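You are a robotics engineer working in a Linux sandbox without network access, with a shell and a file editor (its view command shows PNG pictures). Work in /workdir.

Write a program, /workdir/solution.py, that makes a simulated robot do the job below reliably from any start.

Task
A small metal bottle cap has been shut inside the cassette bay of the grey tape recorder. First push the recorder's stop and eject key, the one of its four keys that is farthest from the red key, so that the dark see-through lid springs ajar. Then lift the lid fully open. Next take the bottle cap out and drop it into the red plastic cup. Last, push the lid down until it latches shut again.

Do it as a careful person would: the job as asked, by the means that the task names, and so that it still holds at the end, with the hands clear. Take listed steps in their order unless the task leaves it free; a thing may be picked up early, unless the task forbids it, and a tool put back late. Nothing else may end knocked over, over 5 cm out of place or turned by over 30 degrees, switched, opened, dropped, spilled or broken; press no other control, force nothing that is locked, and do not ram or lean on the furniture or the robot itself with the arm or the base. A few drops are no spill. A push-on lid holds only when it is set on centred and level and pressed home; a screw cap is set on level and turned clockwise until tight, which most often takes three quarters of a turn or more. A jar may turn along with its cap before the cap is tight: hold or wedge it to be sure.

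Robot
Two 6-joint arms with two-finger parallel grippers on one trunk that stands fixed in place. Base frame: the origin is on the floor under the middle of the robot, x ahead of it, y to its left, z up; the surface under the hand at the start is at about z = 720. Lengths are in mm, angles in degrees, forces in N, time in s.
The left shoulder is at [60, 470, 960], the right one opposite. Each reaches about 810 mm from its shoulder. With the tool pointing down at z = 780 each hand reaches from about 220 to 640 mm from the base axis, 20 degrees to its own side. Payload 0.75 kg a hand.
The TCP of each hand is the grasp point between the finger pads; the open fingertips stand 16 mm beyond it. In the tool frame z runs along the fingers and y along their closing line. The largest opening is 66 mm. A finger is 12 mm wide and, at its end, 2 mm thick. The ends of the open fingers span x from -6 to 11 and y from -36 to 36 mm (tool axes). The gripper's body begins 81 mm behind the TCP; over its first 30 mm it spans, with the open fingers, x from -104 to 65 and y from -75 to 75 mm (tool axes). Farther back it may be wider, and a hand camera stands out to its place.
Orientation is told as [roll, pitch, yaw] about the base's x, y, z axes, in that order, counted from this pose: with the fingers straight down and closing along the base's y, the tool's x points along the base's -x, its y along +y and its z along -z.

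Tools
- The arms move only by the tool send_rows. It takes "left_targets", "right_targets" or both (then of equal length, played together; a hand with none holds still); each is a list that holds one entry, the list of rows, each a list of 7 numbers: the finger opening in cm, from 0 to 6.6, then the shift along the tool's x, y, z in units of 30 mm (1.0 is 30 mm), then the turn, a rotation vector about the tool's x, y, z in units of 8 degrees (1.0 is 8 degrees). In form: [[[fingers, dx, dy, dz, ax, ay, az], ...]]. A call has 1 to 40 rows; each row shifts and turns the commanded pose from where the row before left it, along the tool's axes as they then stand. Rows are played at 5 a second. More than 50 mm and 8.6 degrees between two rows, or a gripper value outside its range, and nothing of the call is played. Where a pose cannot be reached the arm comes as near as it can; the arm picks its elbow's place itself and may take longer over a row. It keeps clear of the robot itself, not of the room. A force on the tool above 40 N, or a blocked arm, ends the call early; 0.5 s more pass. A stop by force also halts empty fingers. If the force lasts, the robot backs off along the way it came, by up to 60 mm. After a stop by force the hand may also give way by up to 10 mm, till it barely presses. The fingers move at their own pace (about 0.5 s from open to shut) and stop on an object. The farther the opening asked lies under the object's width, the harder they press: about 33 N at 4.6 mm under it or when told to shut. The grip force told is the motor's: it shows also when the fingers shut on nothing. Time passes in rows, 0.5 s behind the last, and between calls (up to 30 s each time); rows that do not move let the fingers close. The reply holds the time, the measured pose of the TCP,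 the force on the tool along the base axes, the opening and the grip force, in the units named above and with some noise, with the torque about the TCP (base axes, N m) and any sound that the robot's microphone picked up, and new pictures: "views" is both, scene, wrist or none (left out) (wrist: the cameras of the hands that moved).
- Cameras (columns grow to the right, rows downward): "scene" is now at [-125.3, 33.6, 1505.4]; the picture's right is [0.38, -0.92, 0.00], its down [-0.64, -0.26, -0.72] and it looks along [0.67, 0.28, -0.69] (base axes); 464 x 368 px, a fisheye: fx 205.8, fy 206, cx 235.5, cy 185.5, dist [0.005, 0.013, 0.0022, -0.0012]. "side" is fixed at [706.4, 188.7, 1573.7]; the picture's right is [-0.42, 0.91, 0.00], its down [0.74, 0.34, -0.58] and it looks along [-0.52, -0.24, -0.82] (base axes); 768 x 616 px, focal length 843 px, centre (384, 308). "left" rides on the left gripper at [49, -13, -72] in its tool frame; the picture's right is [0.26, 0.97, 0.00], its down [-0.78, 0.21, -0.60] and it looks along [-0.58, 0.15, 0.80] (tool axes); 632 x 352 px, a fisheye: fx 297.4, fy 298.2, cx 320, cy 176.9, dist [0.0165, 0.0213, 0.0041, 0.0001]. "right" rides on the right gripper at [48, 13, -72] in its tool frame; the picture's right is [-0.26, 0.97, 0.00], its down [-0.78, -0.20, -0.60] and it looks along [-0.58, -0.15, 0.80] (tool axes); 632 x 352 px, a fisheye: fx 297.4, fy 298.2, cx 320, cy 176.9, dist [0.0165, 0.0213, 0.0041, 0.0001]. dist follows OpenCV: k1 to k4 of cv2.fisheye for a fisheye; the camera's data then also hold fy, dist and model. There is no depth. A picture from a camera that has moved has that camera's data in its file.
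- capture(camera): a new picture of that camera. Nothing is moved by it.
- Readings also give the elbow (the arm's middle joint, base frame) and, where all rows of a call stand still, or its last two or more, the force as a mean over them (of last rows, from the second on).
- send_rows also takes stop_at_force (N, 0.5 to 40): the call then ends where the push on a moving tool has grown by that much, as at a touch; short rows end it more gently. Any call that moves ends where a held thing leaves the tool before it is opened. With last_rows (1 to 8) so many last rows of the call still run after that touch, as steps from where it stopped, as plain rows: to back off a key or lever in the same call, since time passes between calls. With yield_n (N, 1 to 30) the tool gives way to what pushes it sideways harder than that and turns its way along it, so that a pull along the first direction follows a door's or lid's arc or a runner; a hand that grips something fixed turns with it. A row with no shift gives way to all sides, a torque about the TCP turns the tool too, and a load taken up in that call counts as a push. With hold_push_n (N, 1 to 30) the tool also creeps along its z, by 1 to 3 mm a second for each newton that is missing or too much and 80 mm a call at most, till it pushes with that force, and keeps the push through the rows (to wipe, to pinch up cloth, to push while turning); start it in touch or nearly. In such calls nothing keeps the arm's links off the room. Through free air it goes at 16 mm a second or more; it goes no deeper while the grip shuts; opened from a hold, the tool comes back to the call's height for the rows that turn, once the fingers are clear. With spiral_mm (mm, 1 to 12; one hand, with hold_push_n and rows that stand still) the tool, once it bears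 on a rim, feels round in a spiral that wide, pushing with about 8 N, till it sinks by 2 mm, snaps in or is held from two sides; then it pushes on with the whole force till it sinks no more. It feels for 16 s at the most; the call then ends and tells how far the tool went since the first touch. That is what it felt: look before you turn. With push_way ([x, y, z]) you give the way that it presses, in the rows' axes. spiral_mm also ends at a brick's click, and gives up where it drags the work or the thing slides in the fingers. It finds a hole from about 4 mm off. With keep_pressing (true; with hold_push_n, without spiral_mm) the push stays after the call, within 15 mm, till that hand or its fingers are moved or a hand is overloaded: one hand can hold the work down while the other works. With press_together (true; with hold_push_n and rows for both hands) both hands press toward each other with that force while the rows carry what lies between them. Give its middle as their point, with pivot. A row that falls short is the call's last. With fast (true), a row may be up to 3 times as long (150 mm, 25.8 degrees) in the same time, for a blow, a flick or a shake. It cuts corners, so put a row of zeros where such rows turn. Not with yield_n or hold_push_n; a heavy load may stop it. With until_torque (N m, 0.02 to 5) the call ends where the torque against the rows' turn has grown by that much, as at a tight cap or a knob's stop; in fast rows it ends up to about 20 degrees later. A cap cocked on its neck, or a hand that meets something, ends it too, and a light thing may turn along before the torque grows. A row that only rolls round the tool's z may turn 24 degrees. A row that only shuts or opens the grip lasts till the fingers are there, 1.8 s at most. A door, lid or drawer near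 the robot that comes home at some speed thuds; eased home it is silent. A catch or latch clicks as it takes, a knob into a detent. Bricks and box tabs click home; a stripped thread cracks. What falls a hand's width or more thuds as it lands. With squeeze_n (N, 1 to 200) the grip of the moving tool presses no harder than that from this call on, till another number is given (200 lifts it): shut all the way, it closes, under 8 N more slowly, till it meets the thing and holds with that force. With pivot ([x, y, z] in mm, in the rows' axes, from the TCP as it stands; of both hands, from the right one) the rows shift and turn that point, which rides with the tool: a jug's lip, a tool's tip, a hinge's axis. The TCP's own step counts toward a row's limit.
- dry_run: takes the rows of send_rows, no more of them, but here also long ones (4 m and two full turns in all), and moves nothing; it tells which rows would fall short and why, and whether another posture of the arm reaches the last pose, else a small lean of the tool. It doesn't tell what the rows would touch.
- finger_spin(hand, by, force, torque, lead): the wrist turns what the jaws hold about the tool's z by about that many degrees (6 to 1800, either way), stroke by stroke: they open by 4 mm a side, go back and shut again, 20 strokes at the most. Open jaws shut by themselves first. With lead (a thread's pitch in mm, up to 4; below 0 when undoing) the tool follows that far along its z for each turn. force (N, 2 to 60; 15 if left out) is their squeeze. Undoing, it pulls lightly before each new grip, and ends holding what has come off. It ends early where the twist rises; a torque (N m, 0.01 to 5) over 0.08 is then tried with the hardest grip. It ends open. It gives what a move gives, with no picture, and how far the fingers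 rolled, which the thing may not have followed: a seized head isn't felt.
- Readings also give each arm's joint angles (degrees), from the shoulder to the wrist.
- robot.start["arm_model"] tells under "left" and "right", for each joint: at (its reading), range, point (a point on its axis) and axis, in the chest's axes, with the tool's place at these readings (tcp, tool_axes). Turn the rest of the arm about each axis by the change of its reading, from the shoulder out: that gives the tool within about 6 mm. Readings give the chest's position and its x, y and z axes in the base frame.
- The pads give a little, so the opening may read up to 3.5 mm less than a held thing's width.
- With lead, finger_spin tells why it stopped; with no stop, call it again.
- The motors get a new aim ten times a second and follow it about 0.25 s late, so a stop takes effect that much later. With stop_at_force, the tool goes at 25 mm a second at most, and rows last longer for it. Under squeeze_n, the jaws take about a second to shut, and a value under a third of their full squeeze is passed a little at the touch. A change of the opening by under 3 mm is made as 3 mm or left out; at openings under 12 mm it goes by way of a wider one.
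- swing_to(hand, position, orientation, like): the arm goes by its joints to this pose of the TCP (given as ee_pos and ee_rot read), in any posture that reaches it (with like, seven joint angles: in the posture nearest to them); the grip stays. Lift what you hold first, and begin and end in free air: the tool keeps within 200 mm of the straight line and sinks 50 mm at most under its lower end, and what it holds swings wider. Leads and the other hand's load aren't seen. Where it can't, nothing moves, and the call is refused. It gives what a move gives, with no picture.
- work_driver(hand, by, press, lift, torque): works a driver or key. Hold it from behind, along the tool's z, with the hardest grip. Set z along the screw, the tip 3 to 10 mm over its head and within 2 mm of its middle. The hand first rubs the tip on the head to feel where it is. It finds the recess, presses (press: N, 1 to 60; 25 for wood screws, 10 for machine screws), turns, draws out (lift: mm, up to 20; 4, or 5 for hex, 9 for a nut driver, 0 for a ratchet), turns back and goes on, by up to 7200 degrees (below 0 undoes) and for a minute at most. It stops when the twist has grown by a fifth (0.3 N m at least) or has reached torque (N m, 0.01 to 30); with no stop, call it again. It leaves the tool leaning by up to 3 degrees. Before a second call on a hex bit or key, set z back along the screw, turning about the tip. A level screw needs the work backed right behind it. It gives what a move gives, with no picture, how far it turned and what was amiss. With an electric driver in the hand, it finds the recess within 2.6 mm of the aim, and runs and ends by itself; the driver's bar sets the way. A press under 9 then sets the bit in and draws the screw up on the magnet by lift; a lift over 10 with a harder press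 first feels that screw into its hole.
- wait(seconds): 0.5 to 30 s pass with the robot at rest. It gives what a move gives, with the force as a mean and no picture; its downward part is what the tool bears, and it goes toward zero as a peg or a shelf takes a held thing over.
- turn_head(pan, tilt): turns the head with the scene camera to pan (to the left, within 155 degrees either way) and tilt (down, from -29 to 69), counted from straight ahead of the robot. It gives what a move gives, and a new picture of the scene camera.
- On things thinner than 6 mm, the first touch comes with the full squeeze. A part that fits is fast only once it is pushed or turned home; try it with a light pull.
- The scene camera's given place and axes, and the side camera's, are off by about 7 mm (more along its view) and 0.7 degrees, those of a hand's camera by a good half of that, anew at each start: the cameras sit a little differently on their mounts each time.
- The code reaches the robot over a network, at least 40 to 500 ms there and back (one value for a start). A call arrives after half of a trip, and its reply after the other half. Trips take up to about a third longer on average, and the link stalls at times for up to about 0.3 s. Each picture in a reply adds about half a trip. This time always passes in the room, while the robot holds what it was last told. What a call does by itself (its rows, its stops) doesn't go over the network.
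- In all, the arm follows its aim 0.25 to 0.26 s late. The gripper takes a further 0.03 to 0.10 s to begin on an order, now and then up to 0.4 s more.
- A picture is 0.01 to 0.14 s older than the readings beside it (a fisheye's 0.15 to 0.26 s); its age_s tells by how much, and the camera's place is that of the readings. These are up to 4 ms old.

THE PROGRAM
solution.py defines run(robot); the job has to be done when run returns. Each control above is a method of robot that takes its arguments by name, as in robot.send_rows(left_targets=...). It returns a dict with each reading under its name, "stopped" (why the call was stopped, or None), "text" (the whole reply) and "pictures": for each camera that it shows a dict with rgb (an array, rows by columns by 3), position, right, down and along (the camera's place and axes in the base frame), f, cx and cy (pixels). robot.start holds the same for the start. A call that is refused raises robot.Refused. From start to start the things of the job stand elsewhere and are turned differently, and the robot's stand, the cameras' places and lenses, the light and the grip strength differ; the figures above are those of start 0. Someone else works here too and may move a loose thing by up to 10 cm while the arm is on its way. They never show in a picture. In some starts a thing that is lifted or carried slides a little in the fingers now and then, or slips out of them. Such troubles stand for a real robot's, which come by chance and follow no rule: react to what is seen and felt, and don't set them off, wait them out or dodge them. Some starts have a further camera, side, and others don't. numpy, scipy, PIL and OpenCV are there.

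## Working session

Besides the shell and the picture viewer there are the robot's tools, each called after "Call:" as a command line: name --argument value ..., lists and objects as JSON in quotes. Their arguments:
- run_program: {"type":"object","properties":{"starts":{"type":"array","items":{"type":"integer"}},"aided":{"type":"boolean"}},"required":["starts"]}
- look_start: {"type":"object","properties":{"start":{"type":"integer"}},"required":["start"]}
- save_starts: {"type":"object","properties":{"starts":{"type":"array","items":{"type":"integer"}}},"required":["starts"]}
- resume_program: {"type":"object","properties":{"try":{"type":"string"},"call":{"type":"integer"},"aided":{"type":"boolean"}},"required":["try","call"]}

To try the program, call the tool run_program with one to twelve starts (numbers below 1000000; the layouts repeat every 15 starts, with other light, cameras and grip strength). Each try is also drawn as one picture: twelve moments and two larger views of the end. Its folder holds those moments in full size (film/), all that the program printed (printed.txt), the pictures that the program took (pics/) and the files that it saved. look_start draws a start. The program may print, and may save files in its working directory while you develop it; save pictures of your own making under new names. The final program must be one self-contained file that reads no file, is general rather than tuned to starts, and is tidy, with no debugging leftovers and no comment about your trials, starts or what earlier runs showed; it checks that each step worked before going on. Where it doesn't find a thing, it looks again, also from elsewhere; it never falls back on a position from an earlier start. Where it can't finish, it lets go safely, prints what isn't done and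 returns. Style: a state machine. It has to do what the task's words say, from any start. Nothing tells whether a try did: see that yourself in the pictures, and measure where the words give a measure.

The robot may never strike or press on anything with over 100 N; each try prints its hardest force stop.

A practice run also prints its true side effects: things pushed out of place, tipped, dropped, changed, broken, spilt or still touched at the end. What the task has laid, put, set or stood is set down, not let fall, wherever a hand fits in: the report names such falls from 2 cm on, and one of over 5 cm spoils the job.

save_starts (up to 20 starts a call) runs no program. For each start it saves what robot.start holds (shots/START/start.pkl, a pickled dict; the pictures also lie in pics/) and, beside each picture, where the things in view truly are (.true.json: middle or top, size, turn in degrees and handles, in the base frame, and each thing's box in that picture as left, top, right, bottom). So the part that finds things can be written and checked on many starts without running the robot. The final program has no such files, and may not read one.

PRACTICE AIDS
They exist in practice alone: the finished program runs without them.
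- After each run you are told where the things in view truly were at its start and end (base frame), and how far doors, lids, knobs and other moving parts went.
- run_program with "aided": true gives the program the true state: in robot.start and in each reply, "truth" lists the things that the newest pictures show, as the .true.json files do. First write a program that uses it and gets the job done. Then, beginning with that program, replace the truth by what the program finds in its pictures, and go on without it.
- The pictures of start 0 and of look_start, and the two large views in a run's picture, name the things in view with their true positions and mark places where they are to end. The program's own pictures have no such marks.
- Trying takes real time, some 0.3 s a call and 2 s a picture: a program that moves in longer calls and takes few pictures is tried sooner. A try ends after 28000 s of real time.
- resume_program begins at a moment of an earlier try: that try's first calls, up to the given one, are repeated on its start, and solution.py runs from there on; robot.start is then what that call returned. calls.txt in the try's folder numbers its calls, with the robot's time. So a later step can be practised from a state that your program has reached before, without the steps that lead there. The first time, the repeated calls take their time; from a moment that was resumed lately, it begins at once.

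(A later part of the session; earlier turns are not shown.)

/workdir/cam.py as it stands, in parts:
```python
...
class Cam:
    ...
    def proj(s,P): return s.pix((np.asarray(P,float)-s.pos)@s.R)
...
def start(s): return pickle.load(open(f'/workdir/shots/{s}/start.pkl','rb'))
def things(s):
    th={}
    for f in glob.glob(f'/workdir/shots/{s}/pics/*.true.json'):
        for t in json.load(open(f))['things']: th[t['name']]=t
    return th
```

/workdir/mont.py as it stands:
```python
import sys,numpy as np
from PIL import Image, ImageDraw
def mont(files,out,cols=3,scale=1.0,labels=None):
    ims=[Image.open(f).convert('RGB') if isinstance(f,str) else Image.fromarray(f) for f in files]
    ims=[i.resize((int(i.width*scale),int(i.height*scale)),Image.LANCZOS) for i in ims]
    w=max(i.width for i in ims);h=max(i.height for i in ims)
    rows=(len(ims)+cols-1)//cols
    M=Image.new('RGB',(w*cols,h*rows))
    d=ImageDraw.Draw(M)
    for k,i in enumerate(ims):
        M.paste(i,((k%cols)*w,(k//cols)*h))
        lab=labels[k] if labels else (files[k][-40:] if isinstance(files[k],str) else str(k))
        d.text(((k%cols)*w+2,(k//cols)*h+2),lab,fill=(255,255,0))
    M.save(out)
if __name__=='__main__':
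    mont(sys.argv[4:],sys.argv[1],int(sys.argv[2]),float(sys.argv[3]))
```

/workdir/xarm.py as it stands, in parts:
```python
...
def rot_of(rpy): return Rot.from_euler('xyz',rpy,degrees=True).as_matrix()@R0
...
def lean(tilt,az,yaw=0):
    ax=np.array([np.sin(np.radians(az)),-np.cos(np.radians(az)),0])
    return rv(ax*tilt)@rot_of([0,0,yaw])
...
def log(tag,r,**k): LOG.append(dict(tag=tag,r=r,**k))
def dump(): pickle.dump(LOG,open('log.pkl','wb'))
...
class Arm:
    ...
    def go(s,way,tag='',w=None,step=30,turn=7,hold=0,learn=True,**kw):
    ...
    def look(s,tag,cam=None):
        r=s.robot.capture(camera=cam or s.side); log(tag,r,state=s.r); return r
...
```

View /workdir/v/a.png

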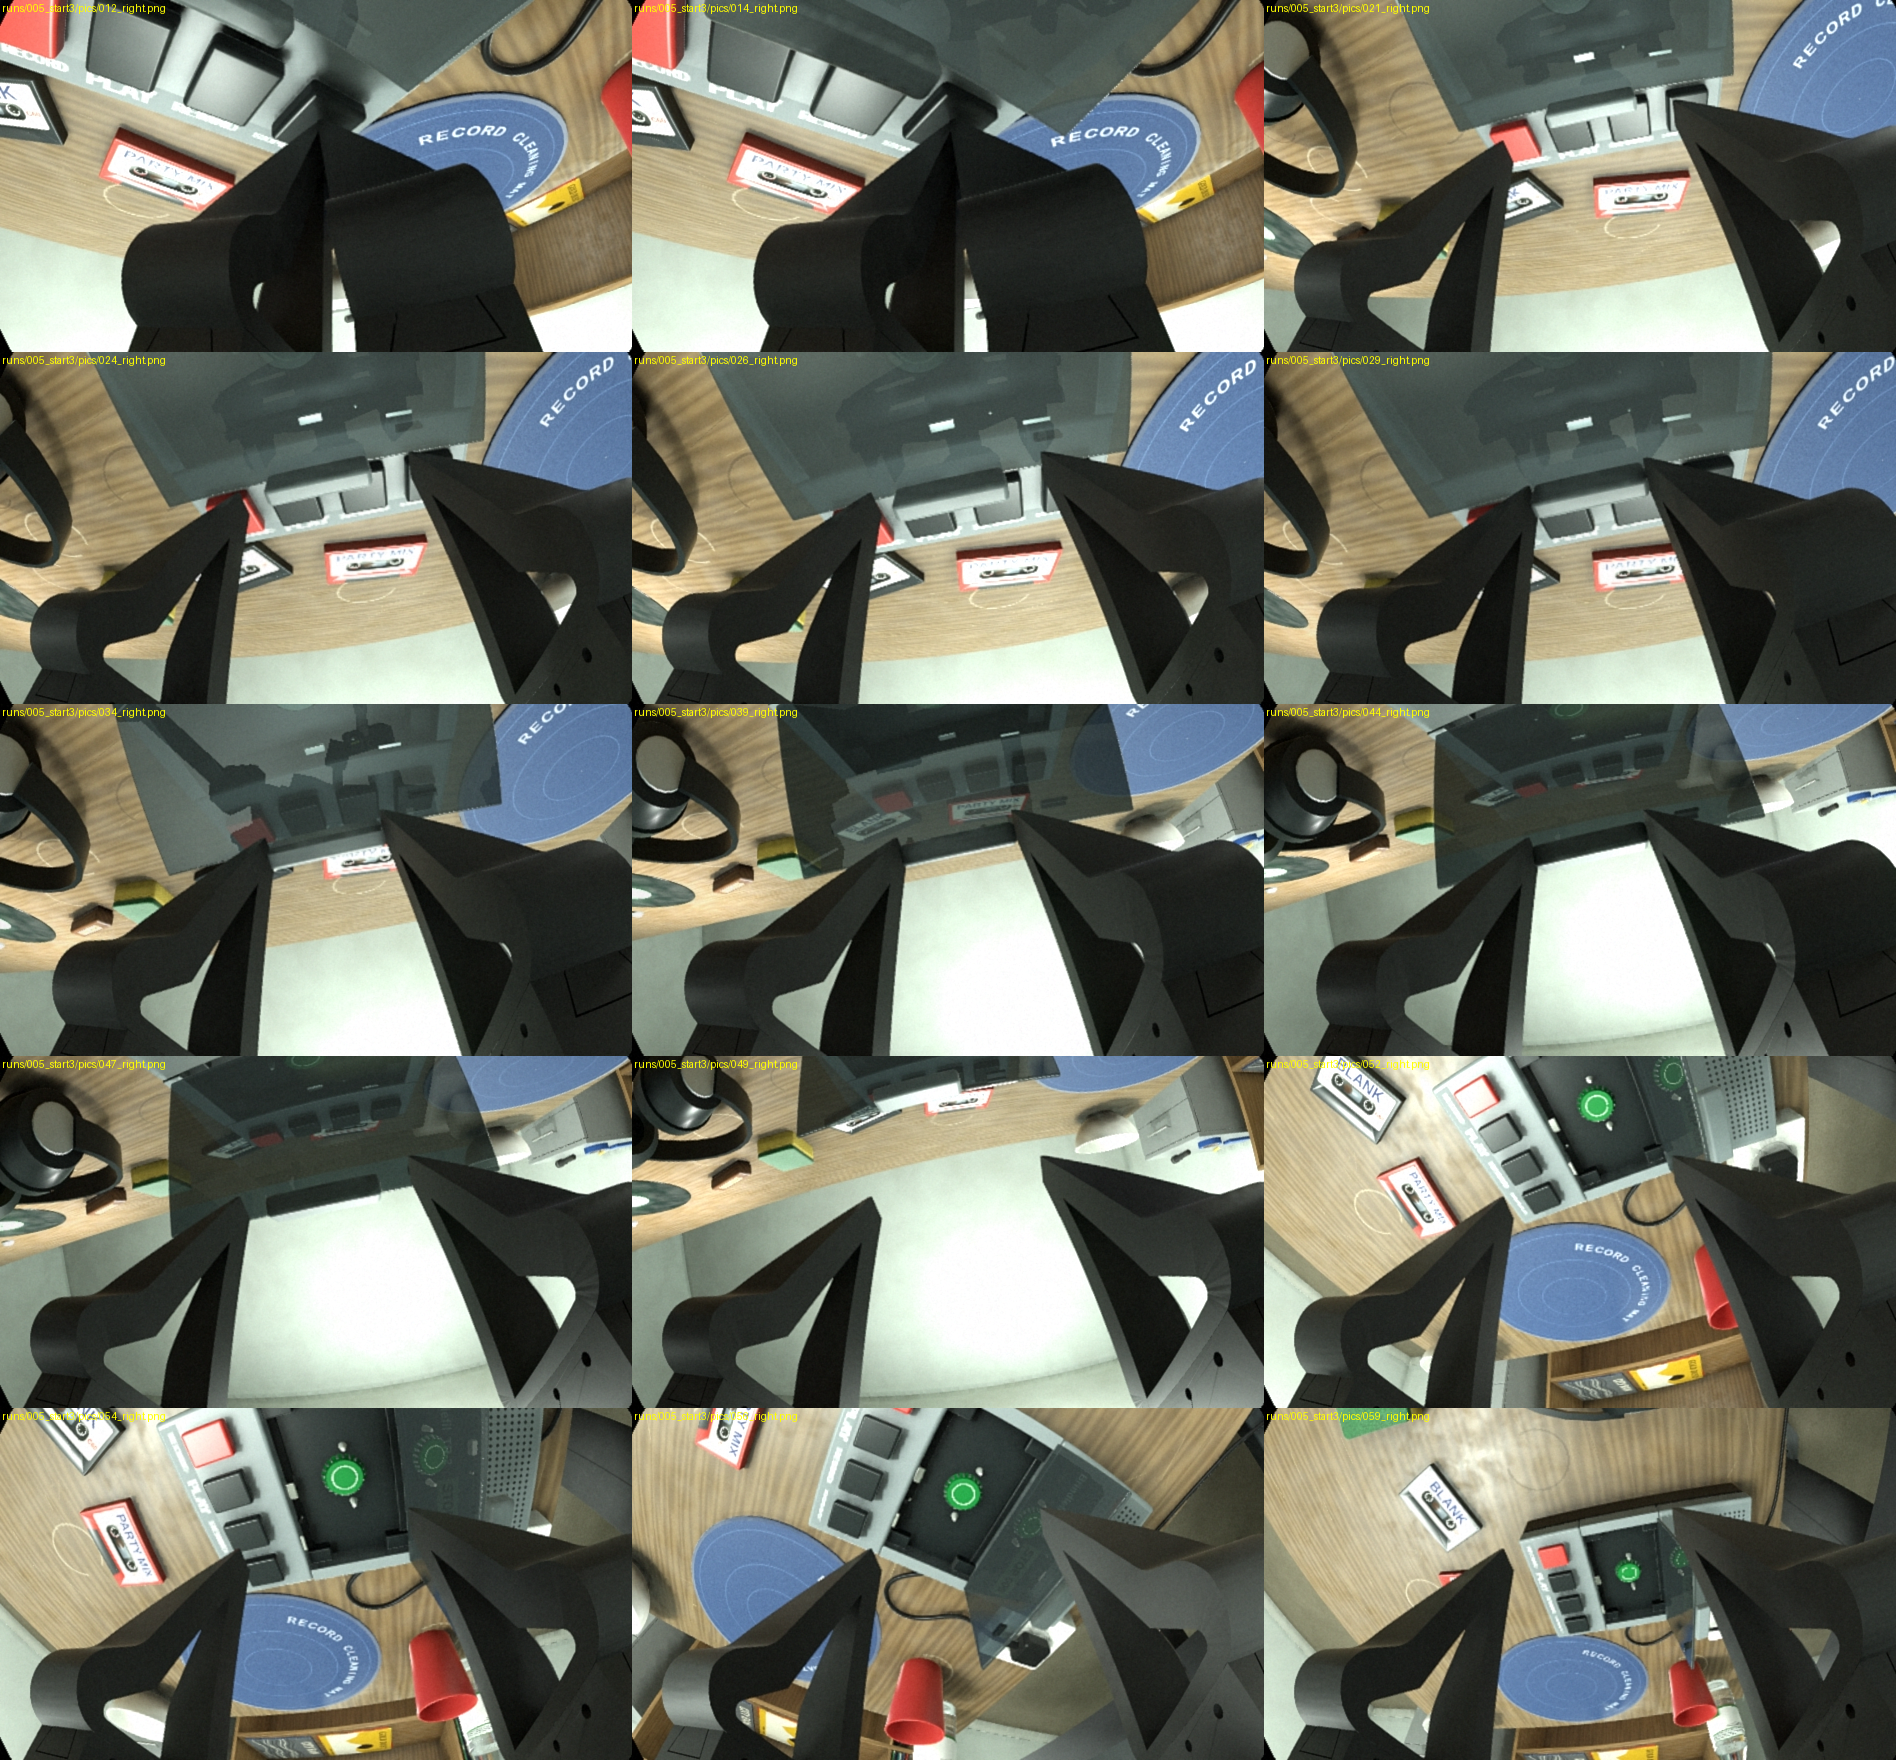

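View /workdir/v/b.png

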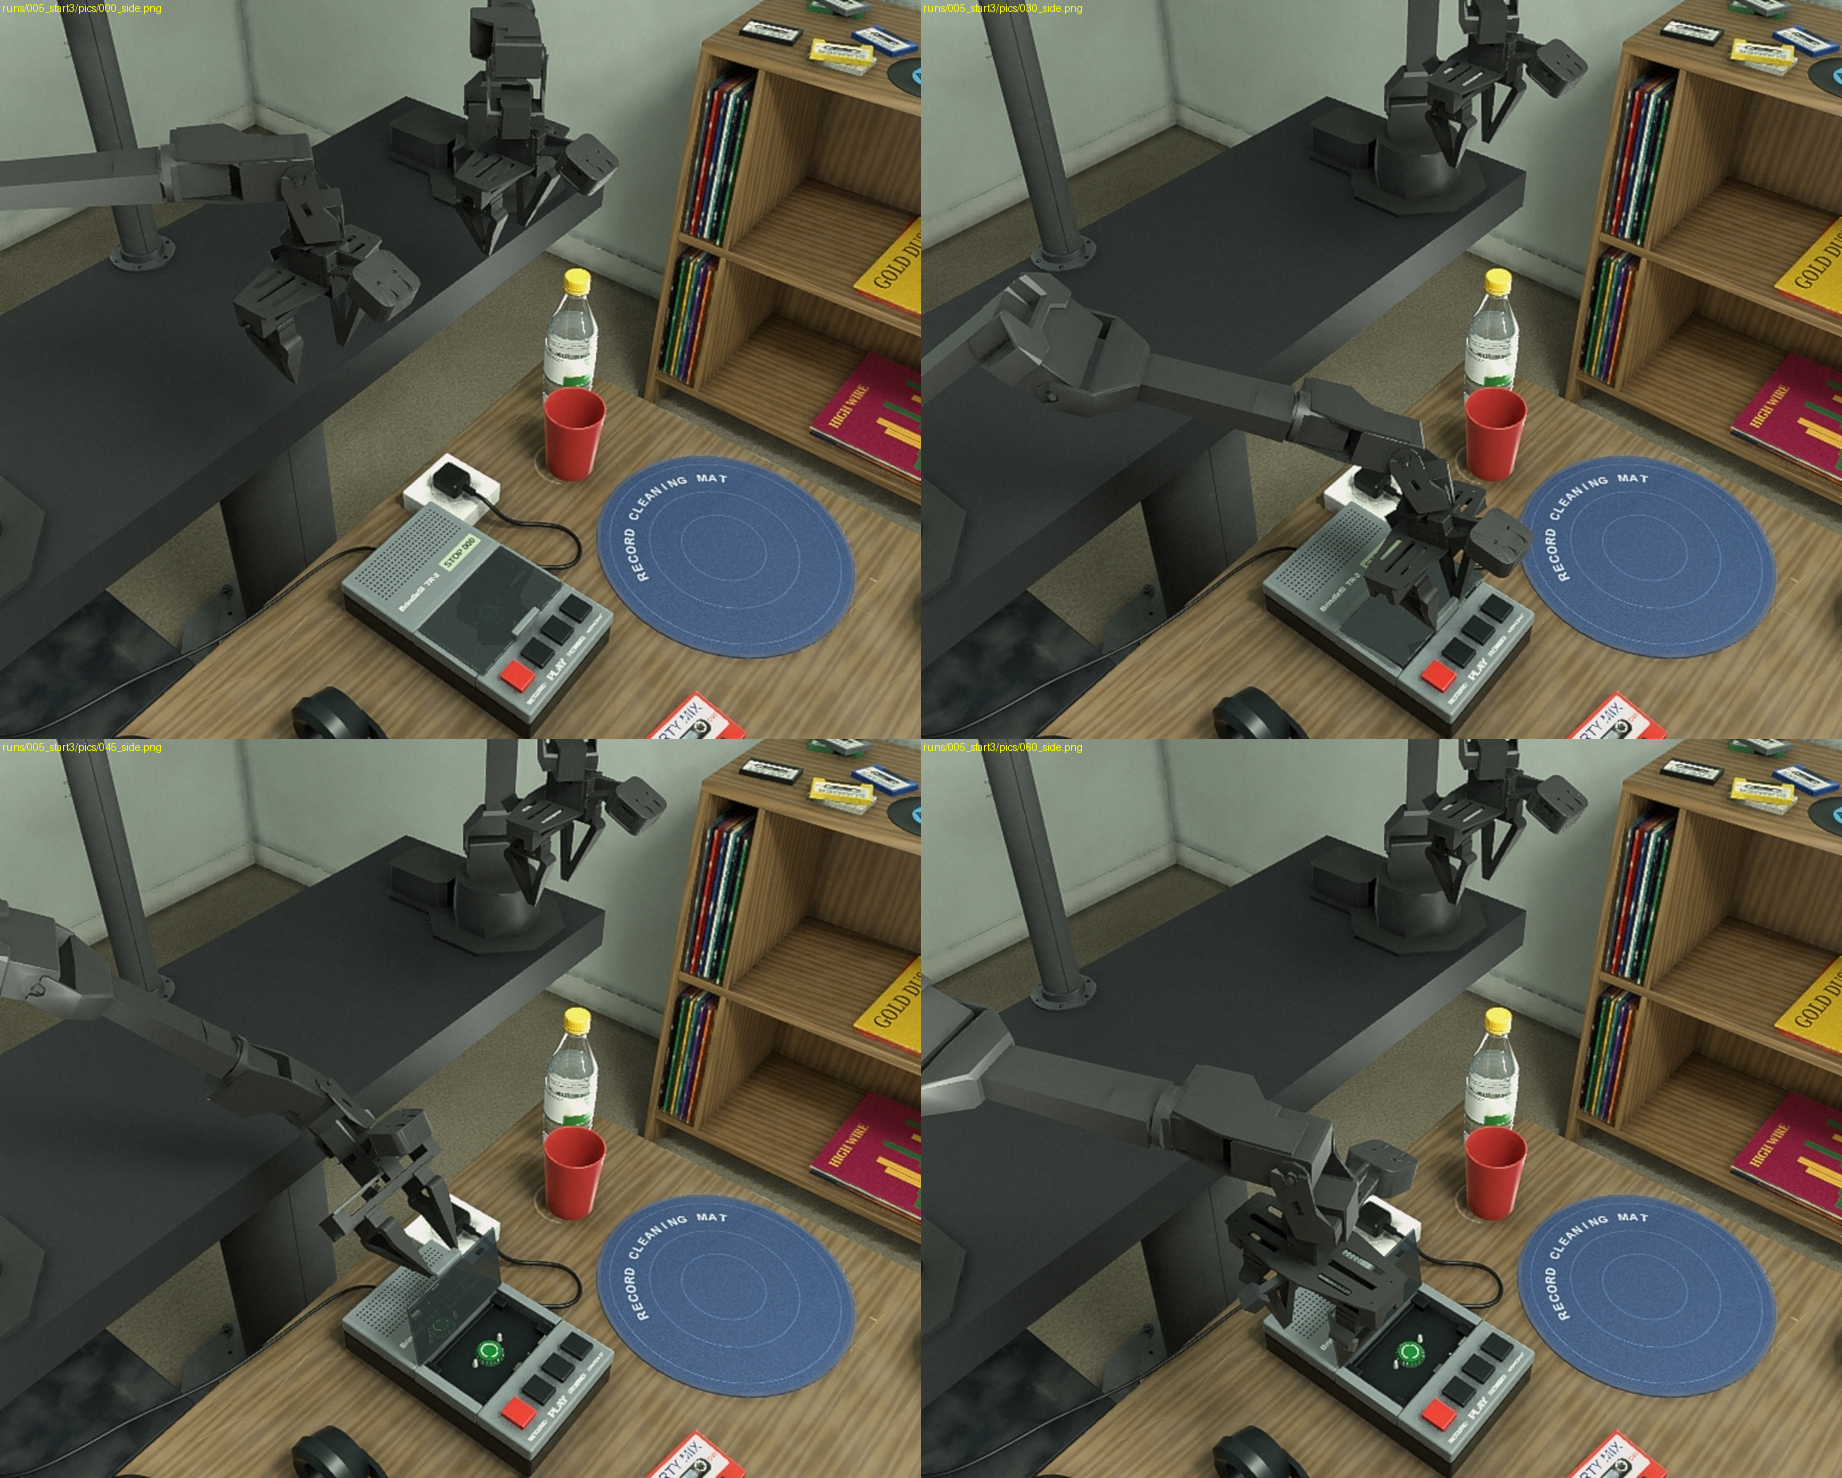

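```bash
cd /workdir; cat > e4.py <<'E'
def run(robot):
  try: run1(robot)
  finally: dump()
def run1(robot):
    log('start',robot.start)
    L=Arm(robot,'left');A=Arm(robot,'right')
    L.go([([330,330,1100],rot_of([0,0,0]))],'left away')
    S=robot.start['pictures']['side']; print(S['position'],S['along'])
    p=np.array([470,-130,930.])
    d=p-np.array(S['position']); az=np.degrees(np.arctan2(d[1],d[0])); el=np.degrees(np.arctan2(-d[2],np.hypot(*d[:2])))
    print(az,el)
    for dy in (0,-90,-180):
        yaw=az+dy
        A.go([(p,lean(el,az+180,yaw))],'pose',w=44,hold=3); A.look('g','side')
    A.go([(p+[-50,0,30],lean(0,0,0))],'pose',w=44,hold=3); A.look('g','side')
E
cat xarm.py e4.py > solution.py; python3 - <<'E'
from cam import *
for s in range(20):
    S=start(s)['pictures']['side']; c=np.array(things(s)['tape recorder']['centre']); d=c+[0,0,150]-S['position']
    print(s,S['position'],np.degrees(np.arctan2(d[1],d[0])).round(),np.degrees(np.arctan2(-d[2],np.hypot(*d[:2]))).round(),np.linalg.norm(d).round())
E
```

```text
0 [ 706.4  188.7 1573.7] -130.0 58.0 795.0
1 [ 976.8  108.6 1376.1] -149.0 40.0 742.0
2 [ 893.8  238.8 1351.3] -141.0 38.0 741.0
3 [ 884.5 -646.5 1658.7] 127.0 50.0 1002.0
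4 [ 785.2  328.  1444.5] -127.0 44.0 794.0
5 [ 584.9 -638.2 1323.1] 101.0 40.0 671.0
6 [-356.2 -530.6 1703.2] 25.0 41.0 1236.0
7 [ 951.1 -225.5 1358. ] 175.0 42.0 690.0
8 [-185.9 -456.7 1330.1] 28.0 32.0 829.0
9 [ 671.2  268.4 1550.2] -120.0 55.0 800.0
10 [ -46.7 -423.3 1517.3] 31.0 48.0 842.0
11 [1230.5  174.6 1576. ] -156.0 38.0 1101.0
12 [ 941.8  219.3 1389.9] -139.0 39.0 779.0
13 [ 528.3  548.6 1374.9] -98.0 37.0 795.0
14 [-194.4 -437.8 1441.7] 21.0 37.0 912.0
15 [ 833.6 -145.5 1515.1] 178.0 58.0 734.0
16 [ 800.1   40.2 1607.9] -145.0 62.0 807.0
17 [ 817.8  -95.4 1500.9] -175.0 58.0 714.0
18 [ 777.6  194.7 1554.1] -132.0 57.0 788.0
19 [-180.4 -394.8 1346.1] 23.0 34.0 811.0
```

```bash
cd /workdir; cat > e4.py <<'E'
def run(robot):
  try: run1(robot)
  finally: dump()
def run1(robot):
    log('start',robot.start)
    L=Arm(robot,'left');A=Arm(robot,'right')
    L.go([([330,330,1100],rot_of([0,0,0]))],'left away')
    S=robot.start['pictures']['side']; print(S['position'],S['along'])
    p=np.array([650,-150,860.])
    d=p+[-50,-30,60]-np.array(S['position']); az=np.degrees(np.arctan2(d[1],d[0])); el=np.degrees(np.arctan2(-d[2],np.hypot(*d[:2])))
    print(az,el)
    A.go([([520,-200,980],lean(20,az+180,az+180))],'pose',w=44)
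    for dy in (0,90,170):
        yaw=az+180+dy
        A.go([(p,lean(el,az+180,yaw))],'pose',w=44,hold=3); A.look('g','side')
    A.go([(p,lean(el,az+180,az+180+90))],'pose',w=0,hold=3); A.look('g','side')
    A.go([(p,lean(el,az+180,az+180))],'pose',w=0,hold=3); A.look('g','side')
    A.go([([480,-200,900],lean(0,0,0))],'pose',w=44,hold=3); A.look('g','side')
E
cat xarm.py e4.py > solution.py
```

```text
(no output)
```

Call:
run_program --starts '[1]' --aided true

```text
start 1: the program ran to its end; ended at 26 s after 14 calls; force stops 0; side effects: none; picture: runs/006_start1/film.png
truly, at the start (base frame, mm): tape stop and eject button middle [582.0, -129.0, 777.0], slid to -0.0 (shut 0.0, open 4.0); cassette lid middle [516.0, -180.0, 775.0], turned to -0.0 degrees (shut 0.0, open 100.0); plastic cup middle [321.0, 56.0, 770.0], turned -172.0 degrees; lid middle [370.0, 170.0, 930.0], turned 90.0 degrees; water bottle middle [370.0, 170.0, 826.0], turned 90.0 degrees; recorder plug middle [360.0, -60.0, 754.0], turned 90.0 degrees; tape recorder middle [490.0, -180.0, 746.0], turned 90.0 degrees; headphones middle [516.0, -435.0, 758.0], turned -90.0 degrees; tape record button middle [582.0, -231.0, 777.0], slid to -0.0 (shut 0.0, open 4.0); tape play button middle [582.0, -197.0, 777.0], slid to -0.0 (shut 0.0, open 4.0); recorder cord middle [476.0, -48.0, 733.0]; tape rewind button middle [582.0, -163.0, 777.0], slid to -0.0 (shut 0.0, open 4.0); flight case plug middle [360.0, -550.0, 754.0], turned 90.0 degrees
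truly, at the end (base frame, mm): tape stop and eject button middle [582.0, -129.0, 777.0], slid to -0.0 (shut 0.0, open 4.0); cassette lid middle [516.0, -180.0, 775.0], turned to -0.0 degrees (shut 0.0, open 100.0); plastic cup middle [321.0, 56.0, 770.0], turned -172.0 degrees; tape recorder middle [490.0, -180.0, 746.0], turned 90.0 degrees; tape rewind button middle [582.0, -163.0, 777.0], slid to -0.0 (shut 0.0, open 4.0); tape play button middle [582.0, -197.0, 777.0], slid to -0.0 (shut 0.0, open 4.0); tape record button middle [582.0, -231.0, 777.0], slid to -0.0 (shut 0.0, open 4.0); recorder cord middle [476.0, -48.0, 733.0]; recorder plug middle [360.0, -60.0, 754.0], turned 90.0 degrees; lid middle [370.0, 170.0, 930.0], turned 90.0 degrees; headphones middle [516.0, -435.0, 758.0], turned -90.0 degrees; cassette middle [740.0, -160.0, 725.0], turned 81.0 degrees; cassette middle [715.0, -300.0, 725.0], turned 107.0 degrees; water bottle middle [370.0, 170.0, 826.0], turned 90.0 degrees; record cleaning mat middle [650.0, 85.0, 721.0], turned 90.0 degrees; sponge middle [730.0, -450.0, 736.0]
truly, parts that move: tape stop and eject button slides from 0 (shut) to 4 (open) mm: -0 at the start, -0 to -0 on the way, -0 at the end; cassette lid turns from 0 (shut) to 100 (open) degrees: -0 at the start, -0 to -0 on the way, -0 at the end; tape record button slides from 0 (shut) to 4 (open) mm: -0 at the start, -0 to -0 on the way, -0 at the end; tape play button slides from 0 (shut) to 4 (open) mm: -0 at the start, -0 to -0 on the way, -0 at the end; tape rewind button slides from 0 (shut) to 4 (open) mm: -0 at the start, -0 to -0 on the way, -0 at the end
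left away  t 2.7 to [ 330.  330. 1100.] err [-1.8  1.5  1.3] [-1.  -0.3 -0.1] off [ 0.45 -0.63 -0.04 -0.66  0.58  0.42] [-1 -1  1  1  1 -1] F [13.3, -6.7, 5.8] w 66.0 0.0  
[ 976.8  108.6 1376.1] [-0.7829 -0.2214 -0.5814]
-142.55064520052122 43.85978850228998
pose       t 4.8 to [ 520. -200.  980.] err [-0.5  0.4  2.5] [ 0.1 -0.2 -0. ] off [-0.22  0.45 -0.36  0.12 -0.69 -0.33] [-1  1 -1  1 -1 -1] F [-15.6, -8.0, -3.5] w 44.0 0.1  
pose       t 7.4 to [ 650. -150.  860.] err [1.4 0.2 0.1] [ 0.1 -0.1  0.1] off [-0.15  0.21  0.05 -0.08 -0.76 -0.09] [-1  1 -1  1 -1 -1] F [-15.2, -6.3, 3.6] w 44.0 0.1  
pose       t 11.5 to [ 650. -150.  860.] err [-0.3  0.  -2.5] [-0.2 -0.1  0.2] off [ 0.13 -1.68  0.46 -0.19 -0.48  0.27] [ 1 -1  1 -1 -1 -1] F [16.3, 7.0, -3.5] w 44.0 0.1  
pose       t 14.4 to [ 650. -150.  860.] err [-0.6  1.3 -0.5] [  9.    7.7 -13.1] off [ -0.21  -1.88   0.67   2.22  -0.65 -19.72] [ 0 -1 -1  1  1 -1] F [-6.3, -3.9, -5.2] w 44.0 0.2  
pose       t 18.3 to [ 650. -150.  860.] err [0.5 4.1 3.5] [ 10.7   7.7 -13.8] off [ -0.57  -1.93   1.11   3.3   -0.59 -20.29] [-1 -1  1  1 -1  1] F [18.8, 9.4, -3.1] w 0.0 17.6  
pose       t 22.1 to [ 650. -150.  860.] err [-2.5  0.3 -3.1] [-0.2  0.1  0.2] off [ -0.7   -1.83   0.36   3.09  -0.11 -19.92] [-1  0  1  1  0  1] F [20.5, 10.0, -4.7] w 0.0 17.6  
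pose       t 25.6 to [ 480. -200.  900.] err [-4.9 41.5 14.5] [12.2  5.9  6.1] off [  1.13  -4.7    6.96 -10.74  -4.16  -9.85] [ 1 -1  1  1  1  1] F [1.9, 0.6, -7.5] w 43.4 0.0
```

```bash
cd /workdir; python3 - <<'E'
import pickle
from cam import *
from xarm import rot_of
from mont import mont
L=pickle.load(open('runs/006_start1/log.pkl','rb'))
ims=[]
for e in L:
    if e['tag']=='pose' and e['r']['t']==14.4: print(e['r']['text'],e['r'].keys())
    if e['tag']=='g':
        C=Cam(e['r']['pictures']['side']); s=e['state']; p=np.array(s['right_ee_pos']); R=rot_of(s['right_ee_rot'])
        v=R.T@(p-C.pos); v/=np.linalg.norm(v); print(v)
        a=np.array([0,1.,0]) if abs(v[0])>abs(v[1]) else np.array([1.,0,0])
        U,Z=np.meshgrid(np.arange(-130,130,.4),np.arange(-170,40,.4))
        uv=C.proj(p+(U[...,None]*a+Z[...,None]*[0,0,1])@R.T).astype(np.float32)
        im=cv2.remap((255*(C.rgb/255.)**.6).astype(np.uint8),uv[...,0],uv[...,1],cv2.INTER_CUBIC)
        for g in range(-120,130,20):
            for z in range(-160,40,20): cv2.circle(im,(int((g+130)/.4),int((z+170)/.4)),3 if g==0 and z==0 else 1,(255,0,0),-1)
        ims.append(im)
mont(ims,'v/a.png',3,1)
E
```

```text
[ 0.99214694 -0.01043244  0.12464192]
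[0.00525565 0.99165204 0.1288356 ]
t: 14.4
left_ee_pos: [326.9, 333.8, 1100.7]
left_ee_rot: [-1.0, -0.1, 0.1]
left_contact_force: [7.0, -3.3, 2.5]
left_moment: [0.01, -0.16, 0.04]
left_gripper_width: 66.0
left_finger_force: 0.0
left_joint angles: [26.5, -11.2, 0.0, 94.6, 0.9, 96.1, 26.6]
left_elbow: [60.0, 470.1, 1266.0]
right_ee_pos: [649.4, -148.7, 859.5]
right_ee_rot: [-23.2, 37.5, -178.3]
right_contact_force: [-6.3, -3.9, -5.2]
right_moment: [0.19, -0.2, -0.14]
right_gripper_width: 44.0
right_finger_force: 0.2
right_joint angles: [26.5, 46.8, 0.0, 66.1, 16.7, 25.3, -175.6]
right_elbow: [292.2, -353.9, 1122.0]
right hand out of reach, approached as far as the arm can: row 10 (row 10: joint 6 at its end (1 is at the shoulder); short by 2.0 mm and 4.0 degrees)
right joints allow a turn about the tool's z of: [350.0, 0.0]
chest position: [0.0, -0.0, 960.2]
chest axes: [[1.0, 0.0, 0.0], [0.0, 1.0, 0.0], [0.0, 0.0, 1.0]]
head pan, tilt: [-19.5, 68.8] dict_keys(['stopped', 'text', 't', 'left_ee_pos', 'left_ee_rot', 'left_contact_force', 'left_moment', 'left_gripper_width', 'left_finger_force', 'left_joint angles', 'left_elbow', 'right_ee_pos', 'right_ee_rot', 'right_contact_force', 'right_moment', 'right_gripper_width', 'right_finger_force', 'right_joint angles', 'right_elbow', 'right hand out of reach, approached as far as the arm can', "right joints allow a turn about the tool's z of", 'chest position', 'chest axes', 'head pan, tilt', 'truth', 'pictures'])
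[-0.87437357  0.46509829  0.13839958]
[0.33008332 0.93629563 0.11998119]
[ 0.99159575 -0.00426868  0.12930447]
[ 0.66296115 -0.42573573  0.61581783]
```

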